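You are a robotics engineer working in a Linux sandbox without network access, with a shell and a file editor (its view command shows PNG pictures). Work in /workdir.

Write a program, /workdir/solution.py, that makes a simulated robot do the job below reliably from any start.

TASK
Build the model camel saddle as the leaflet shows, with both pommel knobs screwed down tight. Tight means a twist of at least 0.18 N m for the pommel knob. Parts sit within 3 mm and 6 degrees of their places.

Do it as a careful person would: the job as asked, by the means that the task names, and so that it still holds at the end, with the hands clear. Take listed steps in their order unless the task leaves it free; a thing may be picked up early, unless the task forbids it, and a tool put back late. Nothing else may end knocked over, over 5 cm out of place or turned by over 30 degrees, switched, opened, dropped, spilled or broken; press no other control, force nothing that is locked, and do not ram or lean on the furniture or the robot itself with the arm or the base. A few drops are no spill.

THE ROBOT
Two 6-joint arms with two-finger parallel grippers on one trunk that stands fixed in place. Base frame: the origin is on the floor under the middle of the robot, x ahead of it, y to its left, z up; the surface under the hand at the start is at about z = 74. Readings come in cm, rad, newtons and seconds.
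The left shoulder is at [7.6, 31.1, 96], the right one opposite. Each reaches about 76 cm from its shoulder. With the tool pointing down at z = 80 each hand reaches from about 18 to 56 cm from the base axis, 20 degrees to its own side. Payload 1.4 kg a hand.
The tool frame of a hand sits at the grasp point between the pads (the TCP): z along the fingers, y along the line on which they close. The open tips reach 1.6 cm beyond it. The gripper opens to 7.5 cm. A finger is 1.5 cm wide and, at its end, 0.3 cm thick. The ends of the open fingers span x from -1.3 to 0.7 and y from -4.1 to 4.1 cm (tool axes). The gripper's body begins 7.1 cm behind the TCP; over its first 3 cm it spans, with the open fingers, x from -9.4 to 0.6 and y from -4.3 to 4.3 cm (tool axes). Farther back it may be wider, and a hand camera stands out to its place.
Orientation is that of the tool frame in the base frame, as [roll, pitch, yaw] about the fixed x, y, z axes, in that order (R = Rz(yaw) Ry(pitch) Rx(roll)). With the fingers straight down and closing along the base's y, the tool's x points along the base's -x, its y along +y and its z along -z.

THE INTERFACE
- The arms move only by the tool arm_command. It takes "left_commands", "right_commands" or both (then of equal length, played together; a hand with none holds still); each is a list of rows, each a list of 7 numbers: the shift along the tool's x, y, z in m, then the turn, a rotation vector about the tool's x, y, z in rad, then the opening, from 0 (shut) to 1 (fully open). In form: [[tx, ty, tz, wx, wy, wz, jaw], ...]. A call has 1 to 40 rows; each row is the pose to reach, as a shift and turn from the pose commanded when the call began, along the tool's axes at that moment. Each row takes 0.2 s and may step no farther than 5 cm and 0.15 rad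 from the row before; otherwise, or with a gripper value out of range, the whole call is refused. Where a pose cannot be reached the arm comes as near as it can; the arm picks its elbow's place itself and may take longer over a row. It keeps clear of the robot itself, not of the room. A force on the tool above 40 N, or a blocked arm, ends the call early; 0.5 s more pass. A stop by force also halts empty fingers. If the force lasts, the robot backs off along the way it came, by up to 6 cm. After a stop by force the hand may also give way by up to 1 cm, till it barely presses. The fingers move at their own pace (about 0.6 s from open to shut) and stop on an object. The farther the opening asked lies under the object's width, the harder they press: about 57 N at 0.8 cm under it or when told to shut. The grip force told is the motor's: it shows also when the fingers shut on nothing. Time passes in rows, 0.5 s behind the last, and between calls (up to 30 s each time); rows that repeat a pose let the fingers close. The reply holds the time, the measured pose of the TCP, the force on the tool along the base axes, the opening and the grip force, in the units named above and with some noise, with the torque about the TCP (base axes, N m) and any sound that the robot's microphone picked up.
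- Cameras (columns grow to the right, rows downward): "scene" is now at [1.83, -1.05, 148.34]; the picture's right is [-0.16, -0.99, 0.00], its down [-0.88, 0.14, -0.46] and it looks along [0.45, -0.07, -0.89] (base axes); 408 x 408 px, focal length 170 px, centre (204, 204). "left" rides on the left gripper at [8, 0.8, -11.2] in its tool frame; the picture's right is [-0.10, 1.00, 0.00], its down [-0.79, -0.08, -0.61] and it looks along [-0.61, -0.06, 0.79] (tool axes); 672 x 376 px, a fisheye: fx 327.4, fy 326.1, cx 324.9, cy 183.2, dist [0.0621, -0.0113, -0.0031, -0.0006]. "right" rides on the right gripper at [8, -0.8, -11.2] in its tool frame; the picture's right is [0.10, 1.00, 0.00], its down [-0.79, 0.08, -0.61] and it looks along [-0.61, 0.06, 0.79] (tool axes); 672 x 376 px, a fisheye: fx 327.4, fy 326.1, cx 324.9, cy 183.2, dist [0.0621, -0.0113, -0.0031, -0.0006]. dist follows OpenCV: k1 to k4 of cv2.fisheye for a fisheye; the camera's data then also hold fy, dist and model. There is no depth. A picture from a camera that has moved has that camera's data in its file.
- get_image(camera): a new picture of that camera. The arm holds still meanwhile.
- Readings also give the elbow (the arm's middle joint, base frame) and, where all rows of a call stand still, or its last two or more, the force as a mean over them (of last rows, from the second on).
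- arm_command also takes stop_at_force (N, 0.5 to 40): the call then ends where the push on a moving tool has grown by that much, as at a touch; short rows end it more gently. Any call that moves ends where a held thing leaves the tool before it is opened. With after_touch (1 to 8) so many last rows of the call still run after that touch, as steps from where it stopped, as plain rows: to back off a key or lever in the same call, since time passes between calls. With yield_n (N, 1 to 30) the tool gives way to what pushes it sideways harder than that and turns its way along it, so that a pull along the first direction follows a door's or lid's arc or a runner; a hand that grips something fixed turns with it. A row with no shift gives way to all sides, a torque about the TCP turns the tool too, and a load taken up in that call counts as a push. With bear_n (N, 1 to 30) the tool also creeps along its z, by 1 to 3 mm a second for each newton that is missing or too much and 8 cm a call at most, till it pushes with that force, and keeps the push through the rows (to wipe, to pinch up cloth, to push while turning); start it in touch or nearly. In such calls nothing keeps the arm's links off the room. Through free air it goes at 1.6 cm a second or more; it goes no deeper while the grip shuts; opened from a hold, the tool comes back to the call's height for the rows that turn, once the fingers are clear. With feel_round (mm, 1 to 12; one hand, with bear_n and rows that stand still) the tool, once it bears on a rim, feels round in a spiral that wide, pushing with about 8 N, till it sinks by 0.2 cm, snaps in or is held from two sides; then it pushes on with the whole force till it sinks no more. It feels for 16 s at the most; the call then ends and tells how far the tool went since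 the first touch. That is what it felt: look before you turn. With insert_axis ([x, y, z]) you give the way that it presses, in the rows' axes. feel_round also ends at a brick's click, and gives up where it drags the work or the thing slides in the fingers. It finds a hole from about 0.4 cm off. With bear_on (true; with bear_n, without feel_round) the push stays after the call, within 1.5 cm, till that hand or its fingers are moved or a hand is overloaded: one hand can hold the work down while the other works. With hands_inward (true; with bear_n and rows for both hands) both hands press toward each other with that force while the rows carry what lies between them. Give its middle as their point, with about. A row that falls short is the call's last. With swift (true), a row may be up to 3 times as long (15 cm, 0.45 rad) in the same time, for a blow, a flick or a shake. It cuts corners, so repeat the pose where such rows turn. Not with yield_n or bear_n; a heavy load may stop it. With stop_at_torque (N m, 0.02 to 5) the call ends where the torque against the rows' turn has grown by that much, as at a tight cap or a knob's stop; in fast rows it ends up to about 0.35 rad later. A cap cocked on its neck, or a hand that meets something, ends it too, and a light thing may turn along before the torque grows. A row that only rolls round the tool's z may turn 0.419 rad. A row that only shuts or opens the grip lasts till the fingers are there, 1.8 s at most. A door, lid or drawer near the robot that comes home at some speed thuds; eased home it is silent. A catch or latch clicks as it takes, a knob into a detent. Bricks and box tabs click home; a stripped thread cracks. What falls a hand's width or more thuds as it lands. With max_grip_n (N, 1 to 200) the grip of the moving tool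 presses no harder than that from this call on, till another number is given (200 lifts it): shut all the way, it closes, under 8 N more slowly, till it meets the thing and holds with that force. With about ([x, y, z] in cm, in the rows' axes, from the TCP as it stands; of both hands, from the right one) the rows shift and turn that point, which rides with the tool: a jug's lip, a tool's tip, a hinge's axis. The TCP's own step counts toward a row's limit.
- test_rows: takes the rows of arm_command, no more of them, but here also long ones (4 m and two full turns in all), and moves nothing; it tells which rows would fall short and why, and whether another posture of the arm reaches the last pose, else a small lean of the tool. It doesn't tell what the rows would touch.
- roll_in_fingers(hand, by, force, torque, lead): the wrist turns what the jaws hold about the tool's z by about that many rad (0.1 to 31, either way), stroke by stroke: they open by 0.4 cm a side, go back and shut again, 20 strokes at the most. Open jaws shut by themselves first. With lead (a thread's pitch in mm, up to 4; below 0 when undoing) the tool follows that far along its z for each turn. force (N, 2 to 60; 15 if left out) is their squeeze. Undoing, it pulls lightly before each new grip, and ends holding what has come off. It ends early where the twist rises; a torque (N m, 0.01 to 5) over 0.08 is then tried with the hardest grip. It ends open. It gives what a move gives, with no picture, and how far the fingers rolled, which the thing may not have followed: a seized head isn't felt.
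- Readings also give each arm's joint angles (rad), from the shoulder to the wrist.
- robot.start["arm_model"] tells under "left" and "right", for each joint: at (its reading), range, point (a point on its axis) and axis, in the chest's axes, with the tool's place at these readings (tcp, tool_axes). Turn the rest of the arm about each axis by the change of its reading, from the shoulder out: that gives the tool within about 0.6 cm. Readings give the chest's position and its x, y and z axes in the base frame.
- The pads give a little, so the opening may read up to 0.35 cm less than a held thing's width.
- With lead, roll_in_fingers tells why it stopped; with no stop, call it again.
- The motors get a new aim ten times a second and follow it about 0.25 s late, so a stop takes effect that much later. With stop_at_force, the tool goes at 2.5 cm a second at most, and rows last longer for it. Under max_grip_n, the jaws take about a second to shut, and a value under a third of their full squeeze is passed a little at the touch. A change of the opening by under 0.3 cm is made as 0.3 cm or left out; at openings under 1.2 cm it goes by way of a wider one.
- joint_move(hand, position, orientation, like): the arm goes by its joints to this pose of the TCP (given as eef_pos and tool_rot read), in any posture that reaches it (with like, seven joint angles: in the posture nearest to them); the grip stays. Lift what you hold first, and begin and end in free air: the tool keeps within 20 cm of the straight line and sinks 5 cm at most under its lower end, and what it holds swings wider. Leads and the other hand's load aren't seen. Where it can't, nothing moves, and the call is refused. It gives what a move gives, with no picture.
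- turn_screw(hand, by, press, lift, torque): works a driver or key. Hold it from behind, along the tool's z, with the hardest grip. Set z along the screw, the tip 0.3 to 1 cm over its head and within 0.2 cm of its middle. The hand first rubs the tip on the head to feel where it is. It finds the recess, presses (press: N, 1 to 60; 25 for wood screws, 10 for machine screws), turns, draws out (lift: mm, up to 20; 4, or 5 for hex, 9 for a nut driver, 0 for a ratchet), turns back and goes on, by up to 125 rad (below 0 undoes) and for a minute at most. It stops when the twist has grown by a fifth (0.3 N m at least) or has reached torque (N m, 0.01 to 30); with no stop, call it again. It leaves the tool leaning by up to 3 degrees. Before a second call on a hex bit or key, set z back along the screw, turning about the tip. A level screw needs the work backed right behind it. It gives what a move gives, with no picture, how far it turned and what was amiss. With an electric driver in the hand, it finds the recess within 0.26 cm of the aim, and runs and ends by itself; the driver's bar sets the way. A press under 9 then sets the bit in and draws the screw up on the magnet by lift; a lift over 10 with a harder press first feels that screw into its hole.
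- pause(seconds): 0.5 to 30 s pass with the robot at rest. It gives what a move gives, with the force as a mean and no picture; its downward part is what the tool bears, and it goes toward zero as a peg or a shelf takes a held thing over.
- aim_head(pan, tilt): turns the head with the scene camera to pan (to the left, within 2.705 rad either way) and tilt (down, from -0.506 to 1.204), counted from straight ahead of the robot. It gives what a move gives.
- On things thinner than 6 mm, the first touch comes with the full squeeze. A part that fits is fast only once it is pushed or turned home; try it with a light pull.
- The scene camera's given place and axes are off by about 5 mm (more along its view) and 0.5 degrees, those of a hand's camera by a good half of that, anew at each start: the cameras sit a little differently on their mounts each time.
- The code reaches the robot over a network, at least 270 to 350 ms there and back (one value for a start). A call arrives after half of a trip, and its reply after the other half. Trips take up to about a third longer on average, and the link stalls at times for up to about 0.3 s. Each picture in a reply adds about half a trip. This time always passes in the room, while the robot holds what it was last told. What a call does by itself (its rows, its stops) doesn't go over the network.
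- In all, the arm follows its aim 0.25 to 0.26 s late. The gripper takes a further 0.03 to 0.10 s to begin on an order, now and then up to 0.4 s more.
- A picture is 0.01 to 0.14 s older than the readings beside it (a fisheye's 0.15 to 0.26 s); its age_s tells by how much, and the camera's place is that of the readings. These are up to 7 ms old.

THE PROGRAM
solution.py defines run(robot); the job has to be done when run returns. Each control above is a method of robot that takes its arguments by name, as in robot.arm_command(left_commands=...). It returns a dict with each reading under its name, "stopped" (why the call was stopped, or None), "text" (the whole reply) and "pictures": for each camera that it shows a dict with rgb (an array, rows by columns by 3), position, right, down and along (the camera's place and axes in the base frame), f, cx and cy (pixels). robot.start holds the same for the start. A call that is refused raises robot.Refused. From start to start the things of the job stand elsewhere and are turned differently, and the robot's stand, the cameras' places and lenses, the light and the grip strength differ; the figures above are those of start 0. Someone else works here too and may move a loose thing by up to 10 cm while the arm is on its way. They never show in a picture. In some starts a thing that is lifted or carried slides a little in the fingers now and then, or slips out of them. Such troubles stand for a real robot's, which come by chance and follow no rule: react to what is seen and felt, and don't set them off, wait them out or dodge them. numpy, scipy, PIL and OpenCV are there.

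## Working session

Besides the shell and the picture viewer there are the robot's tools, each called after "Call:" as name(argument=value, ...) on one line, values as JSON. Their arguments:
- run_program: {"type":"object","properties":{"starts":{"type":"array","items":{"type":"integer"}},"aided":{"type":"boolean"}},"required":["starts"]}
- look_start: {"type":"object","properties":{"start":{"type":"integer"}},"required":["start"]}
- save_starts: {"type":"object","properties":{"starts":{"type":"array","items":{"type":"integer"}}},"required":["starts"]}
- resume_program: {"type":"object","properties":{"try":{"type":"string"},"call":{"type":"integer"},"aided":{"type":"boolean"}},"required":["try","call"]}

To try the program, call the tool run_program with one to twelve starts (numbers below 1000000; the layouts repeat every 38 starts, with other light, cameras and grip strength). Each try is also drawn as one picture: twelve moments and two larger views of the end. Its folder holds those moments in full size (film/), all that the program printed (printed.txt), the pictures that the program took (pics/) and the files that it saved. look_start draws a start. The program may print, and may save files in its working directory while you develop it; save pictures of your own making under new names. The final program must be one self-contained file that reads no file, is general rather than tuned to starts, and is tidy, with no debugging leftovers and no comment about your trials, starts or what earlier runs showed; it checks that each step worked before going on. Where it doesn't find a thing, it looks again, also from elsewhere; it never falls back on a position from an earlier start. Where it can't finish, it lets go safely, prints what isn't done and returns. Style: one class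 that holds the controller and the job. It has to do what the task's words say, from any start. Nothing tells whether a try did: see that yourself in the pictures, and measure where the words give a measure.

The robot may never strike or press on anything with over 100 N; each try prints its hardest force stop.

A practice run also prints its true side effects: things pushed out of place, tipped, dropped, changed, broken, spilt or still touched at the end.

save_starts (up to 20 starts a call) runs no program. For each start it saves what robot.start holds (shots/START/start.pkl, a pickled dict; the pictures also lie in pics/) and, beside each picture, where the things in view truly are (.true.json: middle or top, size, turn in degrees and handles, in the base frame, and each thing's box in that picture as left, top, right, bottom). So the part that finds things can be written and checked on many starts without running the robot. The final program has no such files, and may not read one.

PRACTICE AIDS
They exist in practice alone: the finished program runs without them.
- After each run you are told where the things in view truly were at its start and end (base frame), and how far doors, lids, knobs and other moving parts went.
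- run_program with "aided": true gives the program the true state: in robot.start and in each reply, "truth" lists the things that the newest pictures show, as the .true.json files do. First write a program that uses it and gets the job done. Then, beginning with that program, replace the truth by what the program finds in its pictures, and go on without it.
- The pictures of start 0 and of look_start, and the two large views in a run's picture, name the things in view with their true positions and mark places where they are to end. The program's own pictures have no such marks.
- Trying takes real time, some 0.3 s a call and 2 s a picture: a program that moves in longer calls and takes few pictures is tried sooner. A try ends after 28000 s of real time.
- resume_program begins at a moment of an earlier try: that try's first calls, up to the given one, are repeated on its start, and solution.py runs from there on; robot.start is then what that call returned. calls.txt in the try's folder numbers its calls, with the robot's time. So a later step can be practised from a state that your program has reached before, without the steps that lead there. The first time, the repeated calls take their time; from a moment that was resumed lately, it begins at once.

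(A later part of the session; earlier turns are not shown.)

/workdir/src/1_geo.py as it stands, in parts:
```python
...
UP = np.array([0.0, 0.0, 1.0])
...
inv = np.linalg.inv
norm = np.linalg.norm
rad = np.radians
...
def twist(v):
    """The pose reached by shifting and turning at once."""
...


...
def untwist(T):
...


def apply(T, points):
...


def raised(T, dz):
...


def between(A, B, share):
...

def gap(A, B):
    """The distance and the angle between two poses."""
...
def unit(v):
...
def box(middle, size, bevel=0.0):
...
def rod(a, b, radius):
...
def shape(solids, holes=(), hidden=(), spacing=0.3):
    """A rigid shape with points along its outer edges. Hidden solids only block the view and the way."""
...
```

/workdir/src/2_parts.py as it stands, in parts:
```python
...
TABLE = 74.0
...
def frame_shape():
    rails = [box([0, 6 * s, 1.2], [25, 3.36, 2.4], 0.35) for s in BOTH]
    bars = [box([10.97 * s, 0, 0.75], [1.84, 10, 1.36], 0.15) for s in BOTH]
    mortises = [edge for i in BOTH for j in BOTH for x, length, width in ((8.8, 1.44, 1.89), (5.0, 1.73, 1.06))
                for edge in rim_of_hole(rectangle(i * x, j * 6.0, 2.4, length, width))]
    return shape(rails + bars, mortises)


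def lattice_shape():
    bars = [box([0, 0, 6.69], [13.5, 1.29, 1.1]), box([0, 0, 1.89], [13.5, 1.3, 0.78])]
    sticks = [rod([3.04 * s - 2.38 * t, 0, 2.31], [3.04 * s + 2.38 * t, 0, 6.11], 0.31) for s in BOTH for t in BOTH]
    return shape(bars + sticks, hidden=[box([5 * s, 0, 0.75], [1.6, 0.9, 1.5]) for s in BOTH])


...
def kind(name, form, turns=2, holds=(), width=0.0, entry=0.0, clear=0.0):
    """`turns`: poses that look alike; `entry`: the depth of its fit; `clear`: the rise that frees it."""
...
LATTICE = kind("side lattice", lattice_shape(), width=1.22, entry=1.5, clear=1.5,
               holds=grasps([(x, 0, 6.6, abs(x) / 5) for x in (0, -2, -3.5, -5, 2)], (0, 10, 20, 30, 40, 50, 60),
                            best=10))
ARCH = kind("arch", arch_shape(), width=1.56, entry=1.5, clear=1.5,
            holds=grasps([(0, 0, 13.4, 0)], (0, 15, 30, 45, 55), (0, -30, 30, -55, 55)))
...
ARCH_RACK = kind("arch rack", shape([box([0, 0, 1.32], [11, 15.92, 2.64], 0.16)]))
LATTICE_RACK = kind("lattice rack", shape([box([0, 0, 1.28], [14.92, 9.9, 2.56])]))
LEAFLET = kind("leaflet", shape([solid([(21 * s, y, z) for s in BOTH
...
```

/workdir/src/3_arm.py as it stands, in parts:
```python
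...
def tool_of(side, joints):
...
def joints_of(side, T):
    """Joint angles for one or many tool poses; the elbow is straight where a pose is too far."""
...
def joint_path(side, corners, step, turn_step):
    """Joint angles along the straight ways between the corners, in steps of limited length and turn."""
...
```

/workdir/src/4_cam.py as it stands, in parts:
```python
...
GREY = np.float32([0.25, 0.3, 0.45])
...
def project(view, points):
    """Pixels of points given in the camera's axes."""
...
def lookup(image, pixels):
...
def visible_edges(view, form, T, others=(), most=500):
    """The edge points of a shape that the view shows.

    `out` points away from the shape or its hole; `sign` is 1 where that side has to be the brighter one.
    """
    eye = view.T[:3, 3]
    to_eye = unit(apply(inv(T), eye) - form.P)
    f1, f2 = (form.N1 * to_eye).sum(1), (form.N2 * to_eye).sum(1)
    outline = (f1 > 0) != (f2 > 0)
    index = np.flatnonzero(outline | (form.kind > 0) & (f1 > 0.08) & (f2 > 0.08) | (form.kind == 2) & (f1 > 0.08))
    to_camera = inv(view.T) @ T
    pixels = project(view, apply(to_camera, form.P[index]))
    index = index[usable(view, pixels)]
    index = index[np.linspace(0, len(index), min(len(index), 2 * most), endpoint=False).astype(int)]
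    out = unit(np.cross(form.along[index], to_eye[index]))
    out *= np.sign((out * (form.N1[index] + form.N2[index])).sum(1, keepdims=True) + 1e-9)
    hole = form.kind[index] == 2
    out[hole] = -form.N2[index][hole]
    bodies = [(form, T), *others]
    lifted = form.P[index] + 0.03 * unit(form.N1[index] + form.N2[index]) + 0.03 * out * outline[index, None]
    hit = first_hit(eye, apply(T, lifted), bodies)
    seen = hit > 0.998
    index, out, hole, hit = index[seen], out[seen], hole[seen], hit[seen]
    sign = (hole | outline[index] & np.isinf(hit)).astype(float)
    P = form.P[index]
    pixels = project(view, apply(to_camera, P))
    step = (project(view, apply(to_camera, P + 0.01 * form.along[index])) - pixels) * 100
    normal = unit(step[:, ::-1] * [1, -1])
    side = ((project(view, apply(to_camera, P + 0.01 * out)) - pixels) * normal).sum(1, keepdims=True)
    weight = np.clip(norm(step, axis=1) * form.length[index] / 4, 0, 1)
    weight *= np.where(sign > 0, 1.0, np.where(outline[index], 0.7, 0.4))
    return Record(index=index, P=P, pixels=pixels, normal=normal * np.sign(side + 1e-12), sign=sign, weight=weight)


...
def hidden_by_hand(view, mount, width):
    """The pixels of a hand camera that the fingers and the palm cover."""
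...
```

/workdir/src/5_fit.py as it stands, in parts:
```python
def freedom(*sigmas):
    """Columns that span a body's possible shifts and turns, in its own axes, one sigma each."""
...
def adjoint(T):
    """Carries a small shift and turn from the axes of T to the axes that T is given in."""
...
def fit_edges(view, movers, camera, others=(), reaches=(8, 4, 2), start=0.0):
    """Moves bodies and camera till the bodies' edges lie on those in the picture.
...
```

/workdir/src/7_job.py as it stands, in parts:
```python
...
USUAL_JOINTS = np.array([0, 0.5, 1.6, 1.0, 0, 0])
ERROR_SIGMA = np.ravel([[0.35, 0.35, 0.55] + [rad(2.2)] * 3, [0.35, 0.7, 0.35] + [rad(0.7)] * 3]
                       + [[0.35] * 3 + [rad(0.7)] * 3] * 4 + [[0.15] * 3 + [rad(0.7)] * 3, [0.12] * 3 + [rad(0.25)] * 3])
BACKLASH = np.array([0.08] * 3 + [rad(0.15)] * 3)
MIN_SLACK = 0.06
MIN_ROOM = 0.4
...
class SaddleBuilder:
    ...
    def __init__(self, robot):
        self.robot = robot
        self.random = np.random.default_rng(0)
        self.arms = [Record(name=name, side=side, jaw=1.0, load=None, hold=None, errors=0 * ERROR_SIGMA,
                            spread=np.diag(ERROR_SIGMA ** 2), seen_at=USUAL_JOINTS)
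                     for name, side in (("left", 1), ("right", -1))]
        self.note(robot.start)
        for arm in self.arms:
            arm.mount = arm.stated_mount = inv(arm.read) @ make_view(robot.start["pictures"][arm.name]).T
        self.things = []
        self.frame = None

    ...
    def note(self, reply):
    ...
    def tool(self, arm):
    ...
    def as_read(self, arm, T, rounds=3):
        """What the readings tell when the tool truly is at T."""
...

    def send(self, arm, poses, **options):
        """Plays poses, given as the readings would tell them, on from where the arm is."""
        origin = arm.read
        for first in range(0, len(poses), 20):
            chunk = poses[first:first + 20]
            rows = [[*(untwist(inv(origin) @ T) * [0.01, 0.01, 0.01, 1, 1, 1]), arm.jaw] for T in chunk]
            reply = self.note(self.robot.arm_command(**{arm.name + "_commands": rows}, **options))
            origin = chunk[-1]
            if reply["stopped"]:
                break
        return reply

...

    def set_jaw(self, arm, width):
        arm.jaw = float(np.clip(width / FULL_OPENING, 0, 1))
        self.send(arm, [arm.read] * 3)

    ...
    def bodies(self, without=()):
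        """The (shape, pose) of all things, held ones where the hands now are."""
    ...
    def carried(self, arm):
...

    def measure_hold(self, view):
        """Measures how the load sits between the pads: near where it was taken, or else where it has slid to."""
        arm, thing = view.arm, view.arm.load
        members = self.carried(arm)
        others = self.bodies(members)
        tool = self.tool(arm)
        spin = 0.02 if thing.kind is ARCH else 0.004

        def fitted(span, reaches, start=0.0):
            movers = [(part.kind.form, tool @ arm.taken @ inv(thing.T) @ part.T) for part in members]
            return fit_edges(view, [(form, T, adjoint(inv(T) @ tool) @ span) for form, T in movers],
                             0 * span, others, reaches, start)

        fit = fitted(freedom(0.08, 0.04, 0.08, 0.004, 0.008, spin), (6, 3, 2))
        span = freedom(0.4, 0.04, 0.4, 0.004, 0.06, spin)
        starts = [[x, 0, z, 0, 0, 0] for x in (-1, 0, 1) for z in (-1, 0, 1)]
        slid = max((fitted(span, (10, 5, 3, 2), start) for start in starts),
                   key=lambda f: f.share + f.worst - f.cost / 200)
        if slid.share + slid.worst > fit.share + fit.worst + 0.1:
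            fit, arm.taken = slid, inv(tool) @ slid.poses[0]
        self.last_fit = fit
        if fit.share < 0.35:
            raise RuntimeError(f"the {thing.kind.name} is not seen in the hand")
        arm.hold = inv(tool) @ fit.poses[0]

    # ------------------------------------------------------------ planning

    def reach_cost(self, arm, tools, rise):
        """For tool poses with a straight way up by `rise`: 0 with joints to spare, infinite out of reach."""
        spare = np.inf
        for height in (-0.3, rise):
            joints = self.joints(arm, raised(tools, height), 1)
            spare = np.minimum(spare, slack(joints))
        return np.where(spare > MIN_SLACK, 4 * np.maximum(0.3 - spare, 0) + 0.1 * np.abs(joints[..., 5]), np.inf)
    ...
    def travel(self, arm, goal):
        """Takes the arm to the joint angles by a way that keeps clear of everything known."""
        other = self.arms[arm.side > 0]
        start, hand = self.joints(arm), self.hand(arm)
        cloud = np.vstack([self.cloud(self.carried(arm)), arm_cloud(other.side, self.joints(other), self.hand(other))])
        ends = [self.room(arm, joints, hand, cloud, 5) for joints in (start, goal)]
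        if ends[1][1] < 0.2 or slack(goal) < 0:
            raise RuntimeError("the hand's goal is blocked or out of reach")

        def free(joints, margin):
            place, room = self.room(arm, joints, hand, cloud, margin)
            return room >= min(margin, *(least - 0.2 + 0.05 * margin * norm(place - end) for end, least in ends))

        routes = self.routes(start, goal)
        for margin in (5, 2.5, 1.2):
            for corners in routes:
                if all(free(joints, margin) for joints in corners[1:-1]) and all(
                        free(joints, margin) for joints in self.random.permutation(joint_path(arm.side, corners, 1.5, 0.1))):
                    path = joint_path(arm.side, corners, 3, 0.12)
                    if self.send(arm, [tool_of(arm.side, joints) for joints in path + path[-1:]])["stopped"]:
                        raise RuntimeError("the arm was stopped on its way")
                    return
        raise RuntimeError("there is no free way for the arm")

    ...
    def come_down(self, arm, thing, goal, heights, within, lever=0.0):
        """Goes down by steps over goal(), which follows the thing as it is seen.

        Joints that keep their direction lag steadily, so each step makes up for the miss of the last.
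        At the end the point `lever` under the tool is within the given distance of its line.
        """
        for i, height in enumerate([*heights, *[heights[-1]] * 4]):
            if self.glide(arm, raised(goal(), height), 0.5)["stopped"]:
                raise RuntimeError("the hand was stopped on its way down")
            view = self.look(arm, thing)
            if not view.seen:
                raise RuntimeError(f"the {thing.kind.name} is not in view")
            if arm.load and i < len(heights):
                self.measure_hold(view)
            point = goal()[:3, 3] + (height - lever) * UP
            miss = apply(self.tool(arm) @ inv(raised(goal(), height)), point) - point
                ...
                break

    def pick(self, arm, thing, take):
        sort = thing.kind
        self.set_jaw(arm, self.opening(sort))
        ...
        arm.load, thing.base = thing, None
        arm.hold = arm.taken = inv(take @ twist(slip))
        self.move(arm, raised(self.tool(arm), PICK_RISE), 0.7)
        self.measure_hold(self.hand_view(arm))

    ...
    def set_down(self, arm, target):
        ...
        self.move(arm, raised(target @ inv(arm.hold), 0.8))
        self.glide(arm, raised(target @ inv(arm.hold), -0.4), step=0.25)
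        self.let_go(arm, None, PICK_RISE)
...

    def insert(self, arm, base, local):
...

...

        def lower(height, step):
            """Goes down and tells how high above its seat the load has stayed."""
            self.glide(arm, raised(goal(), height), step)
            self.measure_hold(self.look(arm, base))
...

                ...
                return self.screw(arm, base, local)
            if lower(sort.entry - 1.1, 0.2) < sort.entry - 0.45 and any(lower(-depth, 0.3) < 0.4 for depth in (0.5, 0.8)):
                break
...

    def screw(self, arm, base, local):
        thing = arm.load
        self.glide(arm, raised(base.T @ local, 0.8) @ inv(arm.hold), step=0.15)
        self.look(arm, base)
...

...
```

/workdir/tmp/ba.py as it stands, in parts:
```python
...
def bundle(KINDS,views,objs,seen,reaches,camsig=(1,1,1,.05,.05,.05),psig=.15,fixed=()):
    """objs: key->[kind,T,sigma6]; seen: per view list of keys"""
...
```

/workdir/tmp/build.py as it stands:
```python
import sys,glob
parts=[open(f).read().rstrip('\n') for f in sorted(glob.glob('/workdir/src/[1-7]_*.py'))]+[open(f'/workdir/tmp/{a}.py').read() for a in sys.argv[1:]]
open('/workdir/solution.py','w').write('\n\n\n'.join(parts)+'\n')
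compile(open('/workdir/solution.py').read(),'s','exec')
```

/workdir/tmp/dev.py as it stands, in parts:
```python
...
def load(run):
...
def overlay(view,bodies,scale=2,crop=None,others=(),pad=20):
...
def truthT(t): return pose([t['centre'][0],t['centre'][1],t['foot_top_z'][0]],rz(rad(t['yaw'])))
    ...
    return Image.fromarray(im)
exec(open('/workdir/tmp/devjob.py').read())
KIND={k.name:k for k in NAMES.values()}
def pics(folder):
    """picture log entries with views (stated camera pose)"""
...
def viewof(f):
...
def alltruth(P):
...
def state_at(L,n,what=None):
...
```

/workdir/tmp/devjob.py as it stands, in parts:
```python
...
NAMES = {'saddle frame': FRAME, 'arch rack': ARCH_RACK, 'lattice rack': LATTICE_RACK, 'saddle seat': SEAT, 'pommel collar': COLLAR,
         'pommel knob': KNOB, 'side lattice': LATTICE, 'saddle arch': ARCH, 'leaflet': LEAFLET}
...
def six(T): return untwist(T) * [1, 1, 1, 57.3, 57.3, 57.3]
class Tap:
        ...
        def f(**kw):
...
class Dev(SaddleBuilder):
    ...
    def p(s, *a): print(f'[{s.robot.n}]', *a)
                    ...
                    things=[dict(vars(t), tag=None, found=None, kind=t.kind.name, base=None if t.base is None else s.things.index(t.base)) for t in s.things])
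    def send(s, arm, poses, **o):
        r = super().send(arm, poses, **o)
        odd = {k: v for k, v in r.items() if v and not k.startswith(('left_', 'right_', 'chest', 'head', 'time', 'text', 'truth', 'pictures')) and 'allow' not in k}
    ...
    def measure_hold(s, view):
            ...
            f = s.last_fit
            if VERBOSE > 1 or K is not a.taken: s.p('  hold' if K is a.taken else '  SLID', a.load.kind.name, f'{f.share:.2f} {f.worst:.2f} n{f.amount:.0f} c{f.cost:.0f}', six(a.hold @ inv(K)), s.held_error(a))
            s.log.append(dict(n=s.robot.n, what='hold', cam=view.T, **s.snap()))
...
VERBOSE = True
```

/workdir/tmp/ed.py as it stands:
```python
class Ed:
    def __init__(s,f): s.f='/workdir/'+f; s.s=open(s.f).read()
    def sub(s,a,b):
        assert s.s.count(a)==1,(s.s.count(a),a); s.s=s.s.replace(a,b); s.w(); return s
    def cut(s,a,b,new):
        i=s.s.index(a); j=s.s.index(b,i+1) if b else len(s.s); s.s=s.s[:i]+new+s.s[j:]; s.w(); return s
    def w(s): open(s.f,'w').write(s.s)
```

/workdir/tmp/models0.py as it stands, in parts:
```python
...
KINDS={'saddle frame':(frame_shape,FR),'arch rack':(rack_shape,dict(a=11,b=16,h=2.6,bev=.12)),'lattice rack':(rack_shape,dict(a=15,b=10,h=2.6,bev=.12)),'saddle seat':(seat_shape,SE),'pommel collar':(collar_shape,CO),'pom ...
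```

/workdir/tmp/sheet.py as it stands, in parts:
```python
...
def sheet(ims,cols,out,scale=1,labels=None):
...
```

```bash
cd /workdir && cat > tmp/sends.py <<'EOF'
exec(open('tmp/dev.py').read())
d,a,b=sys.argv[1],int(sys.argv[2]),int(sys.argv[3]);L=pickle.load(open(d+'/log.pkl','rb'))
for e in L:
    if not a<=e['n']<=b: continue
    if e['what']=='send':
        sd=1 if e['arm']=='left' else -1
        print(e['n'],e['goal'][:3,3],e['read'][:3,3]-e['goal'][:3,3],np.degrees(joints_of(sd,e['read'])-joints_of(sd,e['goal'])).round(1),e['force'])
    if e['what']=='pic' and e['truth']:
        fr=[t for t in e['truth'] if 'frame' in t['name']];A=e['arms'][e['cam']=='right']
        if fr and A['load'] is not None:
            h=e['things'][A['load']];c=[t for t in e['truth'] if NAMES.get(t['name']) is KIND[h['kind']]]
            if c:
                t=min(c,key=lambda t:norm((truthT(t)-h['T'])[:3,3]));print('      true',apply(inv(truthT(fr[0])),truthT(t)[:3,3]),t['yaw']-fr[0]['yaw'],t['tilt'],'frame',fr[0]['centre'],fr[0]['yaw'])
EOF
python3 tmp/sends.py runs/012_start0 80 97; python3 tmp/sends.py runs/012_start0 160 168
```

```text
80 [24.23  2.7  85.27] [-0.    0.07  0.02] [ 0.   0.1 -0.2  0.1 -0.  -0.2] [0.1, 0.4, 0.7]
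      true [0.1 6.  4.1] -180.0 0 frame [30.1, 2.9, 75.2] 89.0
82 [24.27  2.62 84.6 ] [-0.09  0.09  0.03] [ 0.2 -0.1  0.1 -0.1 -0.1 -0.3] [-0.6, -0.6, -0.6]
      true [0.09 6.1  3.5 ] -180.0 0 frame [30.1, 2.9, 75.2] 89.0
84 [24.27  2.62 84.18] [-0.02  0.09  0.14] [ 0.1 -0.4  0.2 -0.3 -0.1 -0.2] [0.4, -0.2, 0.8]
      true [0.09 6.1  3.2 ] -180.0 0 frame [30.1, 2.9, 75.2] 89.0
86 [24.31  2.59 83.83] [-0.04 -0.04 -0.18] [ 0.   0.3 -0.   0.  -0.   0.2] [0.2, -0.9, -0.1]
      true [-0.11  6.1   2.5 ] -179.0 0 frame [30.1, 2.9, 75.2] 89.0
88 [24.37  2.53 83.84] [-0.05 -0.01 -0.18] [ 0.   0.3  0.  -0.1  0.1  0.1] [0.2, 0.2, -0.2]
      true [-0.1  6.   2.6] -180.0 0 frame [30.1, 2.9, 75.2] 89.0
90 [24.37  2.49 83.92] [ 0.01  0.07 -0.12] [ 0.1  0.1  0.1 -0.4 -0.1 -0.2] [0.8, 0.3, -0.4]
      true [-0.1  6.   2.7] -180.0 0 frame [30.1, 2.9, 75.2] 89.0
92 [24.37  2.52 82.53] [0.02 0.05 0.78] [ 0.1 -1.1 -0.2  0.7 -0.2 -0.2] [0.3, -1.0, 0.5]
      true [-0.   6.   2.2] -180.0 1 frame [30.1, 2.9, 75.2] 89.0
94 [24.37  2.58 85.67] [-0.05 -0.12 -0.84] [ 0.   0.8  0.8 -1.2 -0.1 -0.1] [-0.3, 1.2, -0.5]
95 [24.37  2.58 85.67] [0.04 0.05 0.08] [-0.   0.  -0.2  0.1 -0.  -0.1] [1.4, 1.4, -0.8]
96 [24.38  2.55 85.27] [0.01 0.07 0.46] [ 0.  -0.6 -0.2  0.4 -0.  -0. ] [0.5, 0.4, -0.2]
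      true [-0.   5.9  4.6] -180.0 1 frame [30.1, 2.9, 75.2] 89.0
      true [ 0.  -6.   2.2] -180.0 1 frame [30.1, 2.9, 75.2] 89.0
161 [36.26  2.43 81.62] [-0.01 -0.09  0.08] [ 0.1 -0.1 -0.   0.2 -0.3  0. ] [0.4, 0.7, 1.6]
      true [-0.1 -6.   0.9] -180.0 1 frame [30.1, 2.9, 75.2] 89.0
163 [36.25  2.47 80.7 ] [ 0.01 -0.14  0.96] [ 0.  -1.  -0.5  1.4 -0.5 -0.4] [0.0, 2.0, 5.4]
      true [-0.1 -6.   0.9] -180.0 1 frame [30.1, 2.9, 75.2] 89.0
165 [36.24  2.87 80.23] [-0.03 -0.26  1.26] [-0.2 -1.8  0.1  1.4 -0.1 -0. ] [-1.9, -1.6, 6.0]
      true [ 0.01 -6.1   0.9 ] -180.0 0 frame [30.1, 2.9, 75.2] 89.0
167 [36.2   2.59 84.73] [ 0.05  0.06 -2.43] [-0.   2.   2.2 -4.   0.1 -0. ] [-1.2, -0.2, -0.3]
```

```bash
cd /workdir && python3 - <<'EOF'
exec(open('tmp/ed.py').read())
e=Ed('src/7_job.py')
e.cut('    def send(','    def set_jaw','''    def send(self, arm, path, touch=False):
        """Plays a path of joint readings. The command leads each joint by its sag and by its friction."""
        start = self.joints(arm)
        origin = tool_of(arm.side, start + arm.lead)
        lead, commands = arm.lead, []
        for before, joints in zip([start, start, *path], [start, *path]):
            lead = np.clip(lead + 4 * (joints - before), arm.sag - FRICTION, arm.sag + FRICTION)
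            commands.append(tool_of(arm.side, joints + lead))
        for first in range(0, len(commands), 20):
            chunk = commands[first:first + 20]
            rows = [[*(untwist(inv(origin) @ T) * [0.01, 0.01, 0.01, 1, 1, 1]), arm.jaw] for T in chunk]
            reply = self.note(self.robot.arm_command(**{arm.name + "_commands": rows}))
            origin = chunk[-1]
            if reply["stopped"]:
                arm.lead = arm.sag
                raise RuntimeError("the arm was stopped: " + str(reply["stopped"]))
        arm.lead = path[-1] + lead - self.joints(arm)
        if not touch:
            arm.sag = np.clip(arm.sag, arm.lead - FRICTION, arm.lead + FRICTION)
        return reply

    def glide(self, arm, T, step=1.5, touch=False):
        """One straight move of the tool to T, with time to settle."""
        goal = self.as_read(arm, T)
        distance, angle = gap(arm.read, goal)
        count = int(max(distance / step, angle / 0.09)) + 1
        poses = np.array([between(arm.read, goal, min(i / count, 1)) for i in range(1, count + 4)])
        return self.send(arm, joints_of(arm.side, poses), touch)

    def move(self, arm, T, step=1.5):
        """A straight move through free air, repeated where it falls short."""
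        for _ in range(3):
            self.glide(arm, T, step)
            distance, angle = gap(self.tool(arm), T)
            if distance + 6 * angle < 0.6:
                return
            if distance > 2:
                break
        raise RuntimeError("the hand does not get to its place")

''')
e.sub("self.send(arm, [arm.read] * 3)","self.send(arm, [self.joints(arm)] * 2, touch=True)")
e.sub("spread=np.diag(ERROR_SIGMA ** 2), seen_at=USUAL_JOINTS)","spread=np.diag(ERROR_SIGMA ** 2), seen_at=USUAL_JOINTS, lead=np.zeros(6), sag=np.zeros(6))")
e.sub("MIN_SLACK = 0.06","FRICTION = rad([0.08, 0.42, 0.22, 0.32, 0.12, 0.12])\nMIN_SLACK = 0.06")
e.sub('''                    path = joint_path(arm.side, corners, 3, 0.12)
                    if self.send(arm, [tool_of(arm.side, joints) for joints in path + path[-1:]])["stopped"]:
                        raise RuntimeError("the arm was stopped on its way")
                    return
''','''                    return self.send(arm, joint_path(arm.side, corners, 3, 0.1) + [goal, goal])
''')
e.sub('''            if self.glide(arm, raised(goal(), height), 0.5)["stopped"]:
                raise RuntimeError("the hand was stopped on its way down")
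''','''            self.glide(arm, raised(goal(), height), 0.5)
''')
e.sub("self.glide(arm, raised(goal(), height), step)","self.glide(arm, raised(goal(), height), step, touch=True)")
e.sub("-0.4), step=0.25)","-0.4), 0.25, touch=True)").sub("@ inv(arm.hold), step=0.15)","@ inv(arm.hold), 0.15, touch=True)")
e=Ed('tmp/devjob.py')
e.sub("def send(s, arm, poses, **o):\n        r = super().send(arm, poses, **o)","def send(s, arm, path, *a, **o):\n        r = super().send(arm, path, *a, **o); poses = [tool_of(arm.side, path[-1])]")
EOF
cat > tmp/ba2.py <<'EOF'
exec(open('tmp/dev.py').read())
exec(open('tmp/models0.py').read());exec(open('tmp/params.py').read());exec(open('tmp/ba.py').read())
def lattice_shape(p):
    S=[box([0,0,p['top']-p['th']/2],[p['L'],p['tw'],p['th']],p['bev']),box([0,0,1.5+p['bh']/2],[p['bL'],p['bw'],p['bh']])]
    for s in(-1,1):
        for t in(-1,1): S.append(rod([s*p['sx']-t*p['dx'],t*p['sy'],p['z0']],[s*p['sx']+t*p['dx'],t*p['sy'],p['z1']],p['sr']))
    return shape(S)
KINDS['side lattice'][1].update(bev=.1,top=7.28,th=1.2,L=13.58,tw=1.32);KINDS['side lattice']=(lattice_shape,KINDS['side lattice'][1])
def gather(dirs,step):
    views=[];objs={};seen=[]
    for d in dirs:
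        L,P=pics(d)
        for e in [p for p in P if p['cam']!='scene'][3::step]:
            s=state_at(L,e['n'])
            if isinstance(s['cam'],str): continue
            v=viewof(e['file']);A=s['arms'][e['cam']=='right'];v.T=s['cam'];v.blind=hidden_by_hand(v,A['mount'],A['width']);ks=[];O={}
            for t in e['truth']:
                if t['name'] in KINDS:
                    T=truthT(t);h=T[2,3]-TABLE;held=A['load'] is not None and NAMES[t['name']].name==s['things'][A['load']]['kind'] and norm((T-s['things'][A['load']]['T'])[:3,3])<2
                    if t['tilt']>1: ks=None;break
                    if held: T[2,3]=np.mean(t['foot_top_z'])-{'side lattice':3.65,'saddle arch':8.25,'saddle frame':1.2,'saddle seat':1.35,'pommel collar':1.5,'pommel knob':1.5}[t['name']]
                    k=(d,t['name'],*t['centre'],t['yaw'],e['n']*held);ks.append(k);O[k]=[t['name'],T,np.array([.04,.04,.03*held+.01*(h>.5),.008*held,.008*held,.005])]
            if ks:
                S=freedom(1,1,1,.03,.03,.03);f=fit_edges(v,[(NAMES[O[k][0]].form,O[k][1],0*S) for k in ks],S,reaches=(12,6,3,2));v.T=f.camera
                if f.share>.55:
                    views.append(v);seen.append(ks)
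                    for k in ks: objs.setdefault(k,O[k])
    return views,objs,seen
views,objs,seen=gather(sys.argv[2:],int(sys.argv[1]));print(len(views),len(objs))
bundle(KINDS,views,objs,seen,(3,2,2,2,2),psig=.08)
EOF
time python3 tmp/ba2.py 4 runs/009_start0 runs/010_start0 runs/012_start0
```

```text
36 58
shares [0.77 0.81 0.83 0.81 0.81 0.8  0.7  0.72 0.72 0.72 0.73 0.7  0.72 0.73 0.78 0.81 0.77 0.73 0.73 0.77 0.77 0.81 0.84 0.8  0.77 0.83 0.77 0.76 0.76 0.77 0.74 0.74 0.67 0.66 0.64 0.66] bias -0.10975997692756005
saddle frame {'ry': 6.0, 'L': 24.95, 'rw': 3.23, 'h': 2.23, 'bev': 0.04, 'cx': 11.02, 'cz': 0.67, 'cw': 1.86, 'ch': 1.4, 'ax': 8.78, 'ay': 5.99, 'al': 1.38, 'aw': 1.79, 'lx': 5.01, 'ly': 5.98, 'll': 1.74, 'lw': 0.98}
arch rack {'a': 11.02, 'b': 15.95, 'h': 2.69, 'bev': 0.22}
lattice rack {'a': 14.96, 'b': 10.03, 'h': 2.58, 'bev': 0.11}
saddle seat {'L': 21.54, 'W': 5.41, 'c': 1.01, 't': 1.03, 'hr': 0.92, 'hx': 8.75, 'top': 2.67, 'cl': 13.03, 'cw': 5.19, 'bev': 0.47}
pommel collar {'r': 1.14, 'h': 2.89, 'ri': 0.79}
pommel knob {'rn': 1.16, 'z0': 1.64, 'r0': 1.67, 'r': 1.69, 'z1': 1.78, 'z2': 2.78, 'rt': 1.03, 'z3': 3.14}
side lattice {'top': 7.27, 'th': 1.16, 'L': 13.61, 'tw': 1.29, 'bh': 0.83, 'bL': 13.53, 'bw': 1.28, 'sx': 3.05, 'dx': 2.43, 'sy': -0.06, 'z0': 2.37, 'z1': 6.18, 'sr': 0.32, 'bev': 0.05}
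saddle arch {'t': 1.76, 'yi': 4.85, 'yo': 7.14, 'zo': 6.7, 'zi': 5.94, 'yt': 2.54, 'zt': 11.25, 'za': 8.98, 'rp': 0.77, 'zp': 14.93, 'rs': 0.29, 'zs': 16.47}
real	0m25.156s
user	0m36.564s
sys	0m0.310s
```

```bash
cd /workdir && python3 - <<'EOF'
exec(open('tmp/ed.py').read())
e=Ed('src/2_parts.py')
e.sub('box([0, 0, 6.69], [13.5, 1.29, 1.1]), box([0, 0, 1.89], [13.5, 1.3, 0.78])','box([0, 0, 6.69], [13.58, 1.28, 1.14]), box([0, 0, 1.9], [13.54, 1.28, 0.8])')
e.sub('rod([3.04 * s - 2.38 * t, 0, 2.31], [3.04 * s + 2.38 * t, 0, 6.11], 0.31)','rod([3.05 * s - 2.42 * t, 0, 2.35], [3.05 * s + 2.42 * t, 0, 6.17], 0.31)')
e.sub('[25, 3.36, 2.4], 0.35)','[24.98, 3.26, 2.4], 0.2)').sub('((8.8, 1.44, 1.89), (5.0, 1.73, 1.06))','((8.8, 1.38, 1.8), (5.0, 1.74, 1.0))').sub('box([10.97 * s, 0, 0.75], [1.84, 10, 1.36], 0.15)','box([11 * s, 0, 0.7], [1.85, 10, 1.4], 0.15)')
e.sub('[14.92, 9.9, 2.56]','[14.94, 9.96, 2.56]')
EOF
cat > tmp/holdtest.py <<'EOF'
exec(open('tmp/dev.py').read())
ims=[]
for d in sys.argv[1:]:
    L,P=pics(d);groups={};prev=None;g=0
    for e in P:
        A=e['arms'][e['cam']=='right']
        if e['cam']=='scene' or A['load'] is None or e['things'][A['load']]['kind']!='side lattice': continue
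        s=state_at(L,e['n']);v=viewof(e['file']);v.T=s['cam'];v.blind=hidden_by_hand(v,A['mount'],A['width'])
        h=e['things'][A['load']];tr=[t for t in e['truth'] if t['name'] in NAMES and t['name']!='leaflet'];t0=min([t for t in tr if t['name']=='side lattice'],key=lambda t:norm((truthT(t)-h['T'])[:3,3]))
        B=[(NAMES[t['name']].form,truthT(t)) for t in tr if t is not t0];H=truthT(t0);H[2,3]=np.mean(t0['foot_top_z'])-3.65;H=min(H@LATTICE.turns,key=lambda T:gap(T,h['T'])[1])
        S=freedom(1,1,1,.03,.03,.03);f=fit_edges(v,[(F,T,0*S) for F,T in B],S,[(LATTICE.form,H)],reaches=(12,6,3,2));v.T=f.camera
        groups.setdefault(A['load'],[]).append((e['n'],v,A,inv(v.T@inv(A['mount']))@H,B,t0['tilt']))
    for k,G in groups.items():
        good=[g[3] for g in G if g[5]==0] or [g[3] for g in G];H0=good[0]@twist(np.median([untwist(inv(good[0])@T) for T in good],0));print(d,k,len(G),'truth scatter',np.std([six(inv(H0)@T) for T in good],0))
        for n,v,A,_,B,_ in G[::max(1,len(G)//8)]:
            tool=v.T@inv(A['mount']);T=tool@H0;span=adjoint(inv(H0))@freedom(.4,.04,.4,.004,.06,.004);R=[]
            for st in [[x,0,z,0,0,0] for x in(0,-1,1) for z in(0,-1,1)]:
                f=fit_edges(v,[(LATTICE.form,T,span)],0*span,B,(10,5,3,2),st);R.append((f.share+f.worst,six(inv(T)@f.poses[0])[[0,2,4]]))
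            b=max(R,key=lambda r:r[0]);print('  ',n,f'{R[0][0]:.2f}',R[0][1],'best',f'{b[0]:.2f}',b[1])
        for g in (G[0],G[-1]):
            v=g[1];v.rgb=(255*(v.rgb/255.)**.7).astype(np.uint8);ims.append(overlay(v,[(LATTICE.form,v.T@inv(g[2]['mount'])@H0)],2.2,others=g[4]).crop((640,200,900,827)))
sheet(ims[:10],5,'tmp/a.png',1)
EOF
python3 tmp/holdtest.py runs/009_start0 runs/010_start0 runs/012_start0
```

```text
runs/009_start0 7 8 truth scatter [ 1.95 11.82  4.16  0.12  0.81 35.82]
   67 0.09 [ 0.11 -0.45 -0.65] best 0.11 [ 0.14 -0.46 -0.7 ]
   69 0.28 [-0.08 -0.01 -0.2 ] best 0.29 [-0.04  0.05  0.01]
   71 0.12 [ 0.01 -0.02  0.22] best 0.16 [ 0.47 -0.46 -1.67]
   79 0.13 [-0.06 -0.03 -0.03] best 0.17 [-0.22  0.42  1.45]
   87 0.16 [-0.16  0.09  0.72] best 0.17 [ 0.04 -0.28 -0.51]
   95 0.17 [-0.02 -0.07 -0.07] best 0.19 [ 0.01 -0.16 -0.4 ]
   97 0.16 [-0.19  0.22  0.83] best 0.18 [-0.41  0.28  1.06]
   99 0.16 [-0.32 -0.13  0.55] best 0.20 [-0.39  0.09  0.86]
runs/009_start0 9 9 truth scatter [0.13 5.95 4.24 0.16 0.1  0.17]
   125 0.08 [ 0.08 -0.04  0.34] best 0.09 [ 0.08  0.03 -0.25]
   127 0.21 [ 0.69  0.47 -3.1 ] best 0.22 [ 0.69  0.48 -3.15]
   129 0.04 [ 0.18 -0.15 -0.91] best 0.08 [ 0.9  -0.23 -3.  ]
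   132 0.07 [ 0.15 -0.17 -0.7 ] best 0.07 [ 0.09 -0.23 -0.41]
   140 0.07 [ 0.07  0.03 -0.49] best 0.07 [ 0.07  0.03 -0.49]
   148 0.08 [ 0.31 -0.07 -0.88] best 0.08 [ 0.16 -0.21 -0.01]
   156 0.07 [ 0.11 -0.1  -0.25] best 0.07 [ 0.14 -0.07 -0.23]
   158 0.05 [-0.01 -0.07 -0.04] best 0.05 [ 0.   -0.06  0.04]
   160 0.06 [-0.06  0.05  0.23] best 0.07 [-0.21 -0.11  1.36]
runs/010_start0 7 7 truth scatter [ 8.48 11.89  3.22  0.25  0.06  1.04]
   81 1.29 [-0.19 -0.14  0.49] best 1.34 [-0.21 -0.14  0.56]
   83 1.34 [-0.06 -0.04 -0.13] best 1.34 [-0.06 -0.04 -0.13]
   85 1.28 [-0.13 -0.09  0.14] best 1.28 [-0.13 -0.09  0.14]
   89 1.25 [-0.13 -0.09  0.17] best 1.27 [-0.14 -0.1   0.25]
   93 1.26 [-0.19 -0.14  0.42] best 1.26 [-0.19 -0.14  0.42]
   95 1.28 [-0.14 -0.1   0.18] best 1.28 [-0.13 -0.1   0.14]
   97 1.26 [-0.1  -0.08  0.01] best 1.26 [-0.1  -0.08  0.02]
runs/012_start0 7 16 truth scatter [6.25 7.91 2.5  0.29 0.56 0.68]
   75 1.50 [ 0.13  0.35 -0.11] best 1.51 [-0.09  0.28 -1.23]
   79 1.59 [ 0.1   0.1  -1.09] best 1.60 [ 0.1   0.1  -1.09]
   83 1.43 [ 0.04  0.06 -0.85] best 1.46 [ 0.04  0.06 -0.85]
   87 1.30 [ 0.07  0.09 -0.99] best 1.32 [ 0.06  0.08 -0.95]
   91 1.32 [ 0.1   0.11 -1.12] best 1.33 [ 0.1   0.11 -1.1 ]
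   97 1.54 [ 0.08  0.08 -1.07] best 1.54 [ 0.08  0.08 -1.06]
   101 1.42 [ 0.07  0.09 -0.96] best 1.43 [ 0.07  0.08 -0.95]
   105 1.32 [ 0.21  0.21 -1.65] best 1.33 [ 0.22  0.21 -1.67]
runs/012_start0 9 17 truth scatter [0.07 0.03 0.02 0.15 0.41 0.27]
   132 0.99 [ 0.17  0.15 -0.6 ] best 1.03 [ 0.15  0.13 -0.46]
   136 1.38 [ 0.24  0.2  -1.01] best 1.39 [ 0.23  0.2  -0.99]
   140 1.39 [ 0.25  0.21 -1.01] best 1.40 [ 0.25  0.22 -1.04]
   144 1.36 [ 0.28  0.24 -1.19] best 1.36 [ 0.28  0.24 -1.19]
   148 1.36 [ 0.28  0.23 -1.15] best 1.36 [ 0.28  0.23 -1.15]
   154 1.27 [ 0.24  0.2  -1.  ] best 1.27 [ 0.24  0.2  -0.99]
   158 1.42 [ 0.26  0.22 -1.08] best 1.42 [ 0.26  0.22 -1.08]
   162 1.27 [ 0.33  0.27 -1.48] best 1.35 [ 0.59  0.36 -0.73]
   166 1.24 [ 0.17  0.07 -1.15] best 1.24 [ 0.17  0.07 -1.15]
```

View /workdir/tmp/a.png

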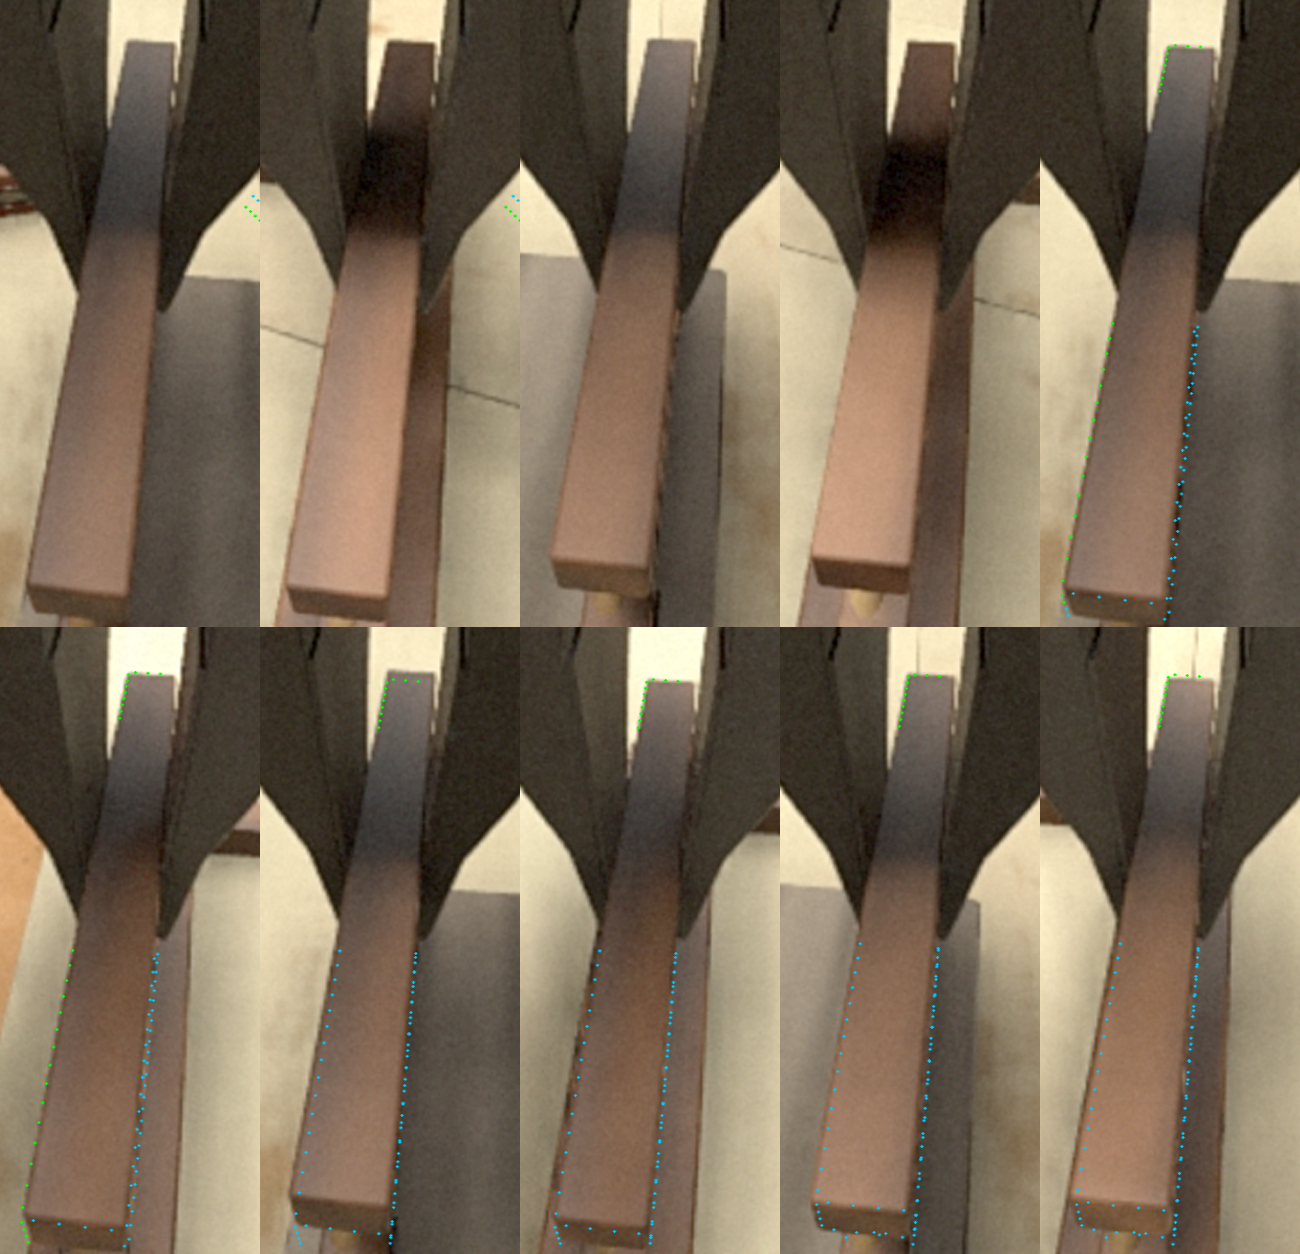

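```bash
cd /workdir && cat > tmp/pol.py <<'EOF'
exec(open('tmp/dev.py').read())
C={c['file']:c for c in pickle.load(open('tmp/cams008.pkl','rb'))}
for d in sorted(glob.glob('runs/008_start*')):
    L,P=pics(d);tr=[t for t in alltruth(P) if t['name']!='leaflet'];B=[(NAMES[t['name']].form,truthT(t)) for t in tr];R={}
    for e in P:
        if e['file'] not in C: continue
        c=C[e['file']];v=viewof(e['file']);v.T=c['cam'];v.blind=hidden_by_hand(v,c['mount'],c['width'])
        for i,(t,(F,T)) in enumerate(zip(tr,B)):
            if t['name'] not in('side lattice','saddle seat','lattice rack'): continue
            E=visible_edges(v,F,T,B[:i]+B[i+1:]);ix=E.index;eye=unit(apply(inv(T),v.T[:3,3])-E.P)
            k=((F.N1[ix]*eye).sum(1)>.15)&((F.N2[ix]*eye).sum(1)>.15)&(np.maximum(F.N1[ix,2],F.N2[ix,2])>.9)&(F.kind[ix]==1)
            if not k.any(): continue
            side=np.where(F.N1[ix,2:]>.9,F.N2[ix],F.N1[ix])[k];Pp=E.P[k];g=lambda X:np.log(lookup(v.colours,project(v,apply(inv(v.T)@T,X)))@GREY+25)
            R.setdefault(t['name'],[]).append(g(Pp-.35*side)-g(Pp-.4*UP))
    print(d[8:],{k[-7:]:np.percentile(np.concatenate(x),[10,50]).round(2).tolist() for k,x in R.items()})
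EOF
python3 tmp/pol.py
```

```text
_start1 {'lattice': [0.06, 0.25], 'le seat': [-0.02, 0.54], 'ce rack': [0.14, 0.34]}
_start10 {'lattice': [0.09, 0.37], 'ce rack': [0.1, 0.33], 'le seat': [0.13, 0.28]}
_start11 {'lattice': [0.02, 0.39], 'ce rack': [0.09, 0.38], 'le seat': [0.07, 0.28]}
_start13 {'lattice': [0.07, 0.47], 'le seat': [-0.02, 0.46], 'ce rack': [0.09, 0.32]}
_start2 {'lattice': [0.18, 0.54], 'ce rack': [0.24, 0.58], 'le seat': [0.1, 0.53]}
_start3 {'lattice': [0.05, 0.44], 'ce rack': [0.21, 0.38], 'le seat': [0.29, 0.53]}
_start4 {'lattice': [0.13, 0.37], 'ce rack': [0.17, 0.45], 'le seat': [0.15, 0.42]}
_start5 {'lattice': [0.09, 0.33], 'le seat': [0.12, 0.25], 'ce rack': [0.33, 0.4]}
_start6 {'lattice': [0.13, 0.38], 'ce rack': [0.29, 0.42], 'le seat': [0.16, 0.37]}
_start7 {'lattice': [-0.01, 0.5], 'ce rack': [0.11, 0.42], 'le seat': [0.28, 0.59]}
_start8 {'lattice': [0.13, 0.39], 'le seat': [0.01, 0.5], 'ce rack': [0.11, 0.35]}
_start9 {'lattice': [0.17, 0.33], 'ce rack': [0.2, 0.43], 'le seat': [0.18, 0.43]}
```

```bash
cd /workdir && python3 - <<'EOF'
exec(open('tmp/ed.py').read())
e=Ed('src/4_cam.py')
e.sub('''    `out` points away from the shape or its hole; `sign` is 1 where that side has to be the brighter one.''','''    The normals point away from the shape or onto a top face; `sign` is 1 where that side has to be the brighter one.''')
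e.sub('''    hole = form.kind[index] == 2
    out[hole] = -form.N2[index][hole]
''','''    N1, N2 = form.N1[index], form.N2[index]
    lit = (form.kind[index] == 2) | ~outline[index] & (np.maximum(N1[:, 2], N2[:, 2]) > 0.9)
    out[lit] = -np.where(N1[:, 2:] > 0.9, N2, N1)[lit]
''').sub('''    lifted = form.P[index] + 0.03 * unit(form.N1[index] + form.N2[index]) + 0.03 * out * outline[index, None]''','''    lifted = form.P[index] + 0.03 * unit(N1 + N2) + 0.03 * out * outline[index, None]''').sub('index, out, hole, hit = index[seen], out[seen], hole[seen], hit[seen]','index, out, lit, hit = index[seen], out[seen], lit[seen], hit[seen]').sub('sign = (hole |','sign = (lit |').sub("np.where(outline[index], 0.7, 0.4)","np.where(outline[index], 0.6, 0.4)")
e=Ed('src/7_job.py')
e.cut('    def measure_hold','    # ------------------------------------------------------------ planning','''    def measure_hold(self, view):
        """Measures how the load sits between the pads: where it was last seen, or else where it has slid to."""
        arm, thing = view.arm, view.arm.load
        members = self.carried(arm)
        others = self.bodies(members)
        tool = self.tool(arm)
        span = freedom(0.4, 0.04, 0.4, 0.004, 0.004 if thing.kind is LATTICE else 0.04, 0.02 if thing.kind is ARCH else 0.006)
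        poses = [tool @ arm.taken @ inv(thing.T) @ part.T for part in members]
        movers = [(part.kind.form, T, adjoint(inv(T) @ tool) @ span) for part, T in zip(members, poses)]
        fit = fit_edges(view, movers, 0 * span, others, (5, 3, 2), arm.slide)
        if not arm.slide.any() or fit.share + fit.worst < arm.grade - 0.15:
            starts = [arm.slide + [x, 0, z, 0, 0, 0] for x in (-1.2, 0, 1.2) for z in (-1.2, 0, 1.2)]
            fit = max([fit] + [fit_edges(view, movers, 0 * span, others, (10, 5, 3, 2), start) for start in starts],
                      key=lambda f: f.share + f.worst - f.cost / 200 + 0.08 * (f is fit))
        self.last_fit = fit
        if fit.share < 0.35:
            raise RuntimeError(f"the {thing.kind.name} is not seen in the hand")
        arm.hold, arm.slide, arm.grade = inv(tool) @ fit.poses[0], fit.state, fit.share + fit.worst

''')
e.sub('''        arm.hold = arm.taken = inv(take @ twist(slip))
''','''        arm.hold = arm.taken = inv(take @ twist(slip))
        arm.slide = np.zeros(6)
''')
e.sub("if lower(sort.entry - 1.1, 0.2) < sort.entry - 0.45 and any(lower(-depth, 0.3) < 0.4 for depth in (0.5, 0.8)):","if lower(sort.entry - 1.3, 0.2) < sort.entry - 0.6 and any(lower(-0.6, 0.3) < 0.45 for _ in range(2)):")
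e=Ed('tmp/devjob.py')
e.sub("if VERBOSE > 1 or K is not a.taken: s.p('  hold' if K is a.taken else '  SLID',","if VERBOSE > 1 or norm((a.hold - H)[:3, 3]) > .15: s.p('  hold',").sub("six(a.hold @ inv(K))","six(inv(K) @ a.hold)")
EOF
python3 tmp/build.py devjob aided
```

```text
(no output)
```

Call:
run_program(starts=[0], aided=true)

```text
start 0: the program ran to its end; ended at 487 s after 271 calls; force stops 0; side effects: none; picture: runs/013_start0/film.png
truly, at the start (base frame, cm): saddle frame middle [40.3, 3.3, 75.2], turned 144.0 degrees; saddle arch middle [46.4, 27.6, 83.3], turned -88.0 degrees; side lattice middle [48.1, -23.7, 78.7], turned -93.0 degrees; pommel collar middle [31.1, 32.3, 75.5], turned 114.0 degrees; saddle arch middle [46.6, 21.2, 83.3], turned -88.0 degrees; side lattice middle [54.1, -24.0, 78.7], turned -93.0 degrees; pommel collar middle [58.8, 34.5, 75.5], turned 44.0 degrees; saddle seat middle [33.0, -35.6, 75.3], turned -131.0 degrees; pommel knob middle [61.1, -29.1, 75.5], turned 164.0 degrees; pommel knob middle [37.9, -17.0, 75.5], turned -143.0 degrees; arch rack middle [46.5, 24.4, 75.3], turned -88.0 degrees; lattice rack middle [51.1, -23.9, 75.3], turned -93.0 degrees
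truly, at the end (base frame, cm): saddle frame middle [30.1, 3.0, 75.2], turned 89.0 degrees; saddle arch middle [30.3, 11.8, 83.2], turned 89.0 degrees; side lattice middle [24.2, 3.0, 78.6], turned -91.0 degrees; pommel collar middle [31.1, 32.3, 75.5], turned 114.0 degrees; saddle arch middle [30.1, -5.9, 83.2], turned -91.0 degrees; side lattice middle [36.1, 2.8, 78.6], turned -91.0 degrees; saddle seat middle [30.2, 3.0, 87.6], turned -91.0 degrees; pommel knob middle [61.1, -29.1, 75.5], turned 164.0 degrees; pommel knob middle [37.9, -17.0, 75.5], turned -143.0 degrees; arch rack middle [46.5, 24.4, 75.3], turned -88.0 degrees
more; miss [ 0.07 -0.04 -0.11] [-0.04 -0.05  0.13] true-believed [-0.04  0.03 -0.37] yaw -0.1 tilt 1/0.1
[261]  truth frame [30.1, 3.0] 89.0  arch[ 8.8  -0.05  0.9 ] y0 t0 lattice[-0.1  5.9  0.9] y0 t0 arch[-8.9  -0.16  0.9 ] y0 t0 lattice[-0.1 -6.   0.9] y0 t0 seat[ 0.  -0.1 12.2] y0 t0
[261] PICK left collar [31.03 32.06 74.  ] at [0.  0.  2.3] pitch 0 yaw -113
[270]   match l cam [ 0.   0.1 -0.   0.1 -0.  -0. ] frame:0.81/0.73n181d0.0 collar!!:0.46/0.39n60d0.0 0.1s
[270]   match l cam [ 0.  0.  0. -0. -0. -0.] collar!!:0.45/0.38n60d0.0 0.1s
[270] MOVED collar [ 0.24 -0.11  0.    0.    0.   -0.  ]
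[271]   match l cam [ 0.   0.  -0.   0.1  0.   0. ] frame:0.82/0.74n179d0.0 collar!!:0.45/0.39n60d0.0 0.1s
[271]   match l cam [-0.  0.  0. -0.  0. -0.] collar!!:0.45/0.39n60d0.0 0.1s
Traceback (most recent call last):
  File "solution.py", line 1326, in look
    try: return _look(s, arm, thing, search)
                ~~~~~^^^^^^^^^^^^^^^^^^^^^^^
  File "solution.py", line 883, in look
    raise RuntimeError(f"the {root.kind.name} is not where it was")
RuntimeError: the collar is not where it was

During handling of the above exception, another exception occurred:

Traceback (most recent call last):
  File "solution.py", line 1302, in build
    try: super().build()
         ~~~~~~~~~~~~~^^
  File "solution.py", line 1208, in build
    self.fit_next(sort, slots)
    ~~~~~~~~~~~~~^^^^^^^^^^^^^
  File "solution.py", line 1200, in fit_next
    self.pick(plan.arm, plan.thing, plan.take)
    ~~~~~~~~~^^^^^^^^^^^^^^^^^^^^^^^^^^^^^^^^^
  File "solution.py", line 1277, in pick
    super().pick(arm, thing, take); s.p(' picked w', arm.width, 'error', six(s.error_at(arm, arm.read)))
    ~~~~~~~~~~~~^^^^^^^^^^^^^^^^^^
  File "solution.py", line 1050, in pick
    self.come_down(arm, thing, lambda: thing.T @ take, (PICK_RISE - 0.7, 1.2, 0.4, 0), 0.15)
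    ~~~~~~~~~~~~~~^^^^^^^^^^^^^^^^^^^^^^^^^^^^^^^^^^^^^^^^^^^^^^^^^^^^^^^^^^^^^^^^^^^^^^^^^^
  File "solution.py", line 1273, in come_down
    n = s.robot.n; super().come_down(arm, thing, goal, heights, *a); G = raised(goal(), heights[-1]); T = s.tool(arm)
                   ~~~~~~~~~~~~~~~~~^^^^^^^^^^^^^^^^^^^^^^^^^^^^^^^
  File "solution.py", line 1036, in come_down
    view = self.look(arm, thing)
  File "solution.py", line 1331, in look
    return _look(s, arm, thing, 2.5)
  File "solution.py", line 883, in look
    raise RuntimeError(f"the {root.kind.name} is not where it was")
RuntimeError: the collar is not where it was
```

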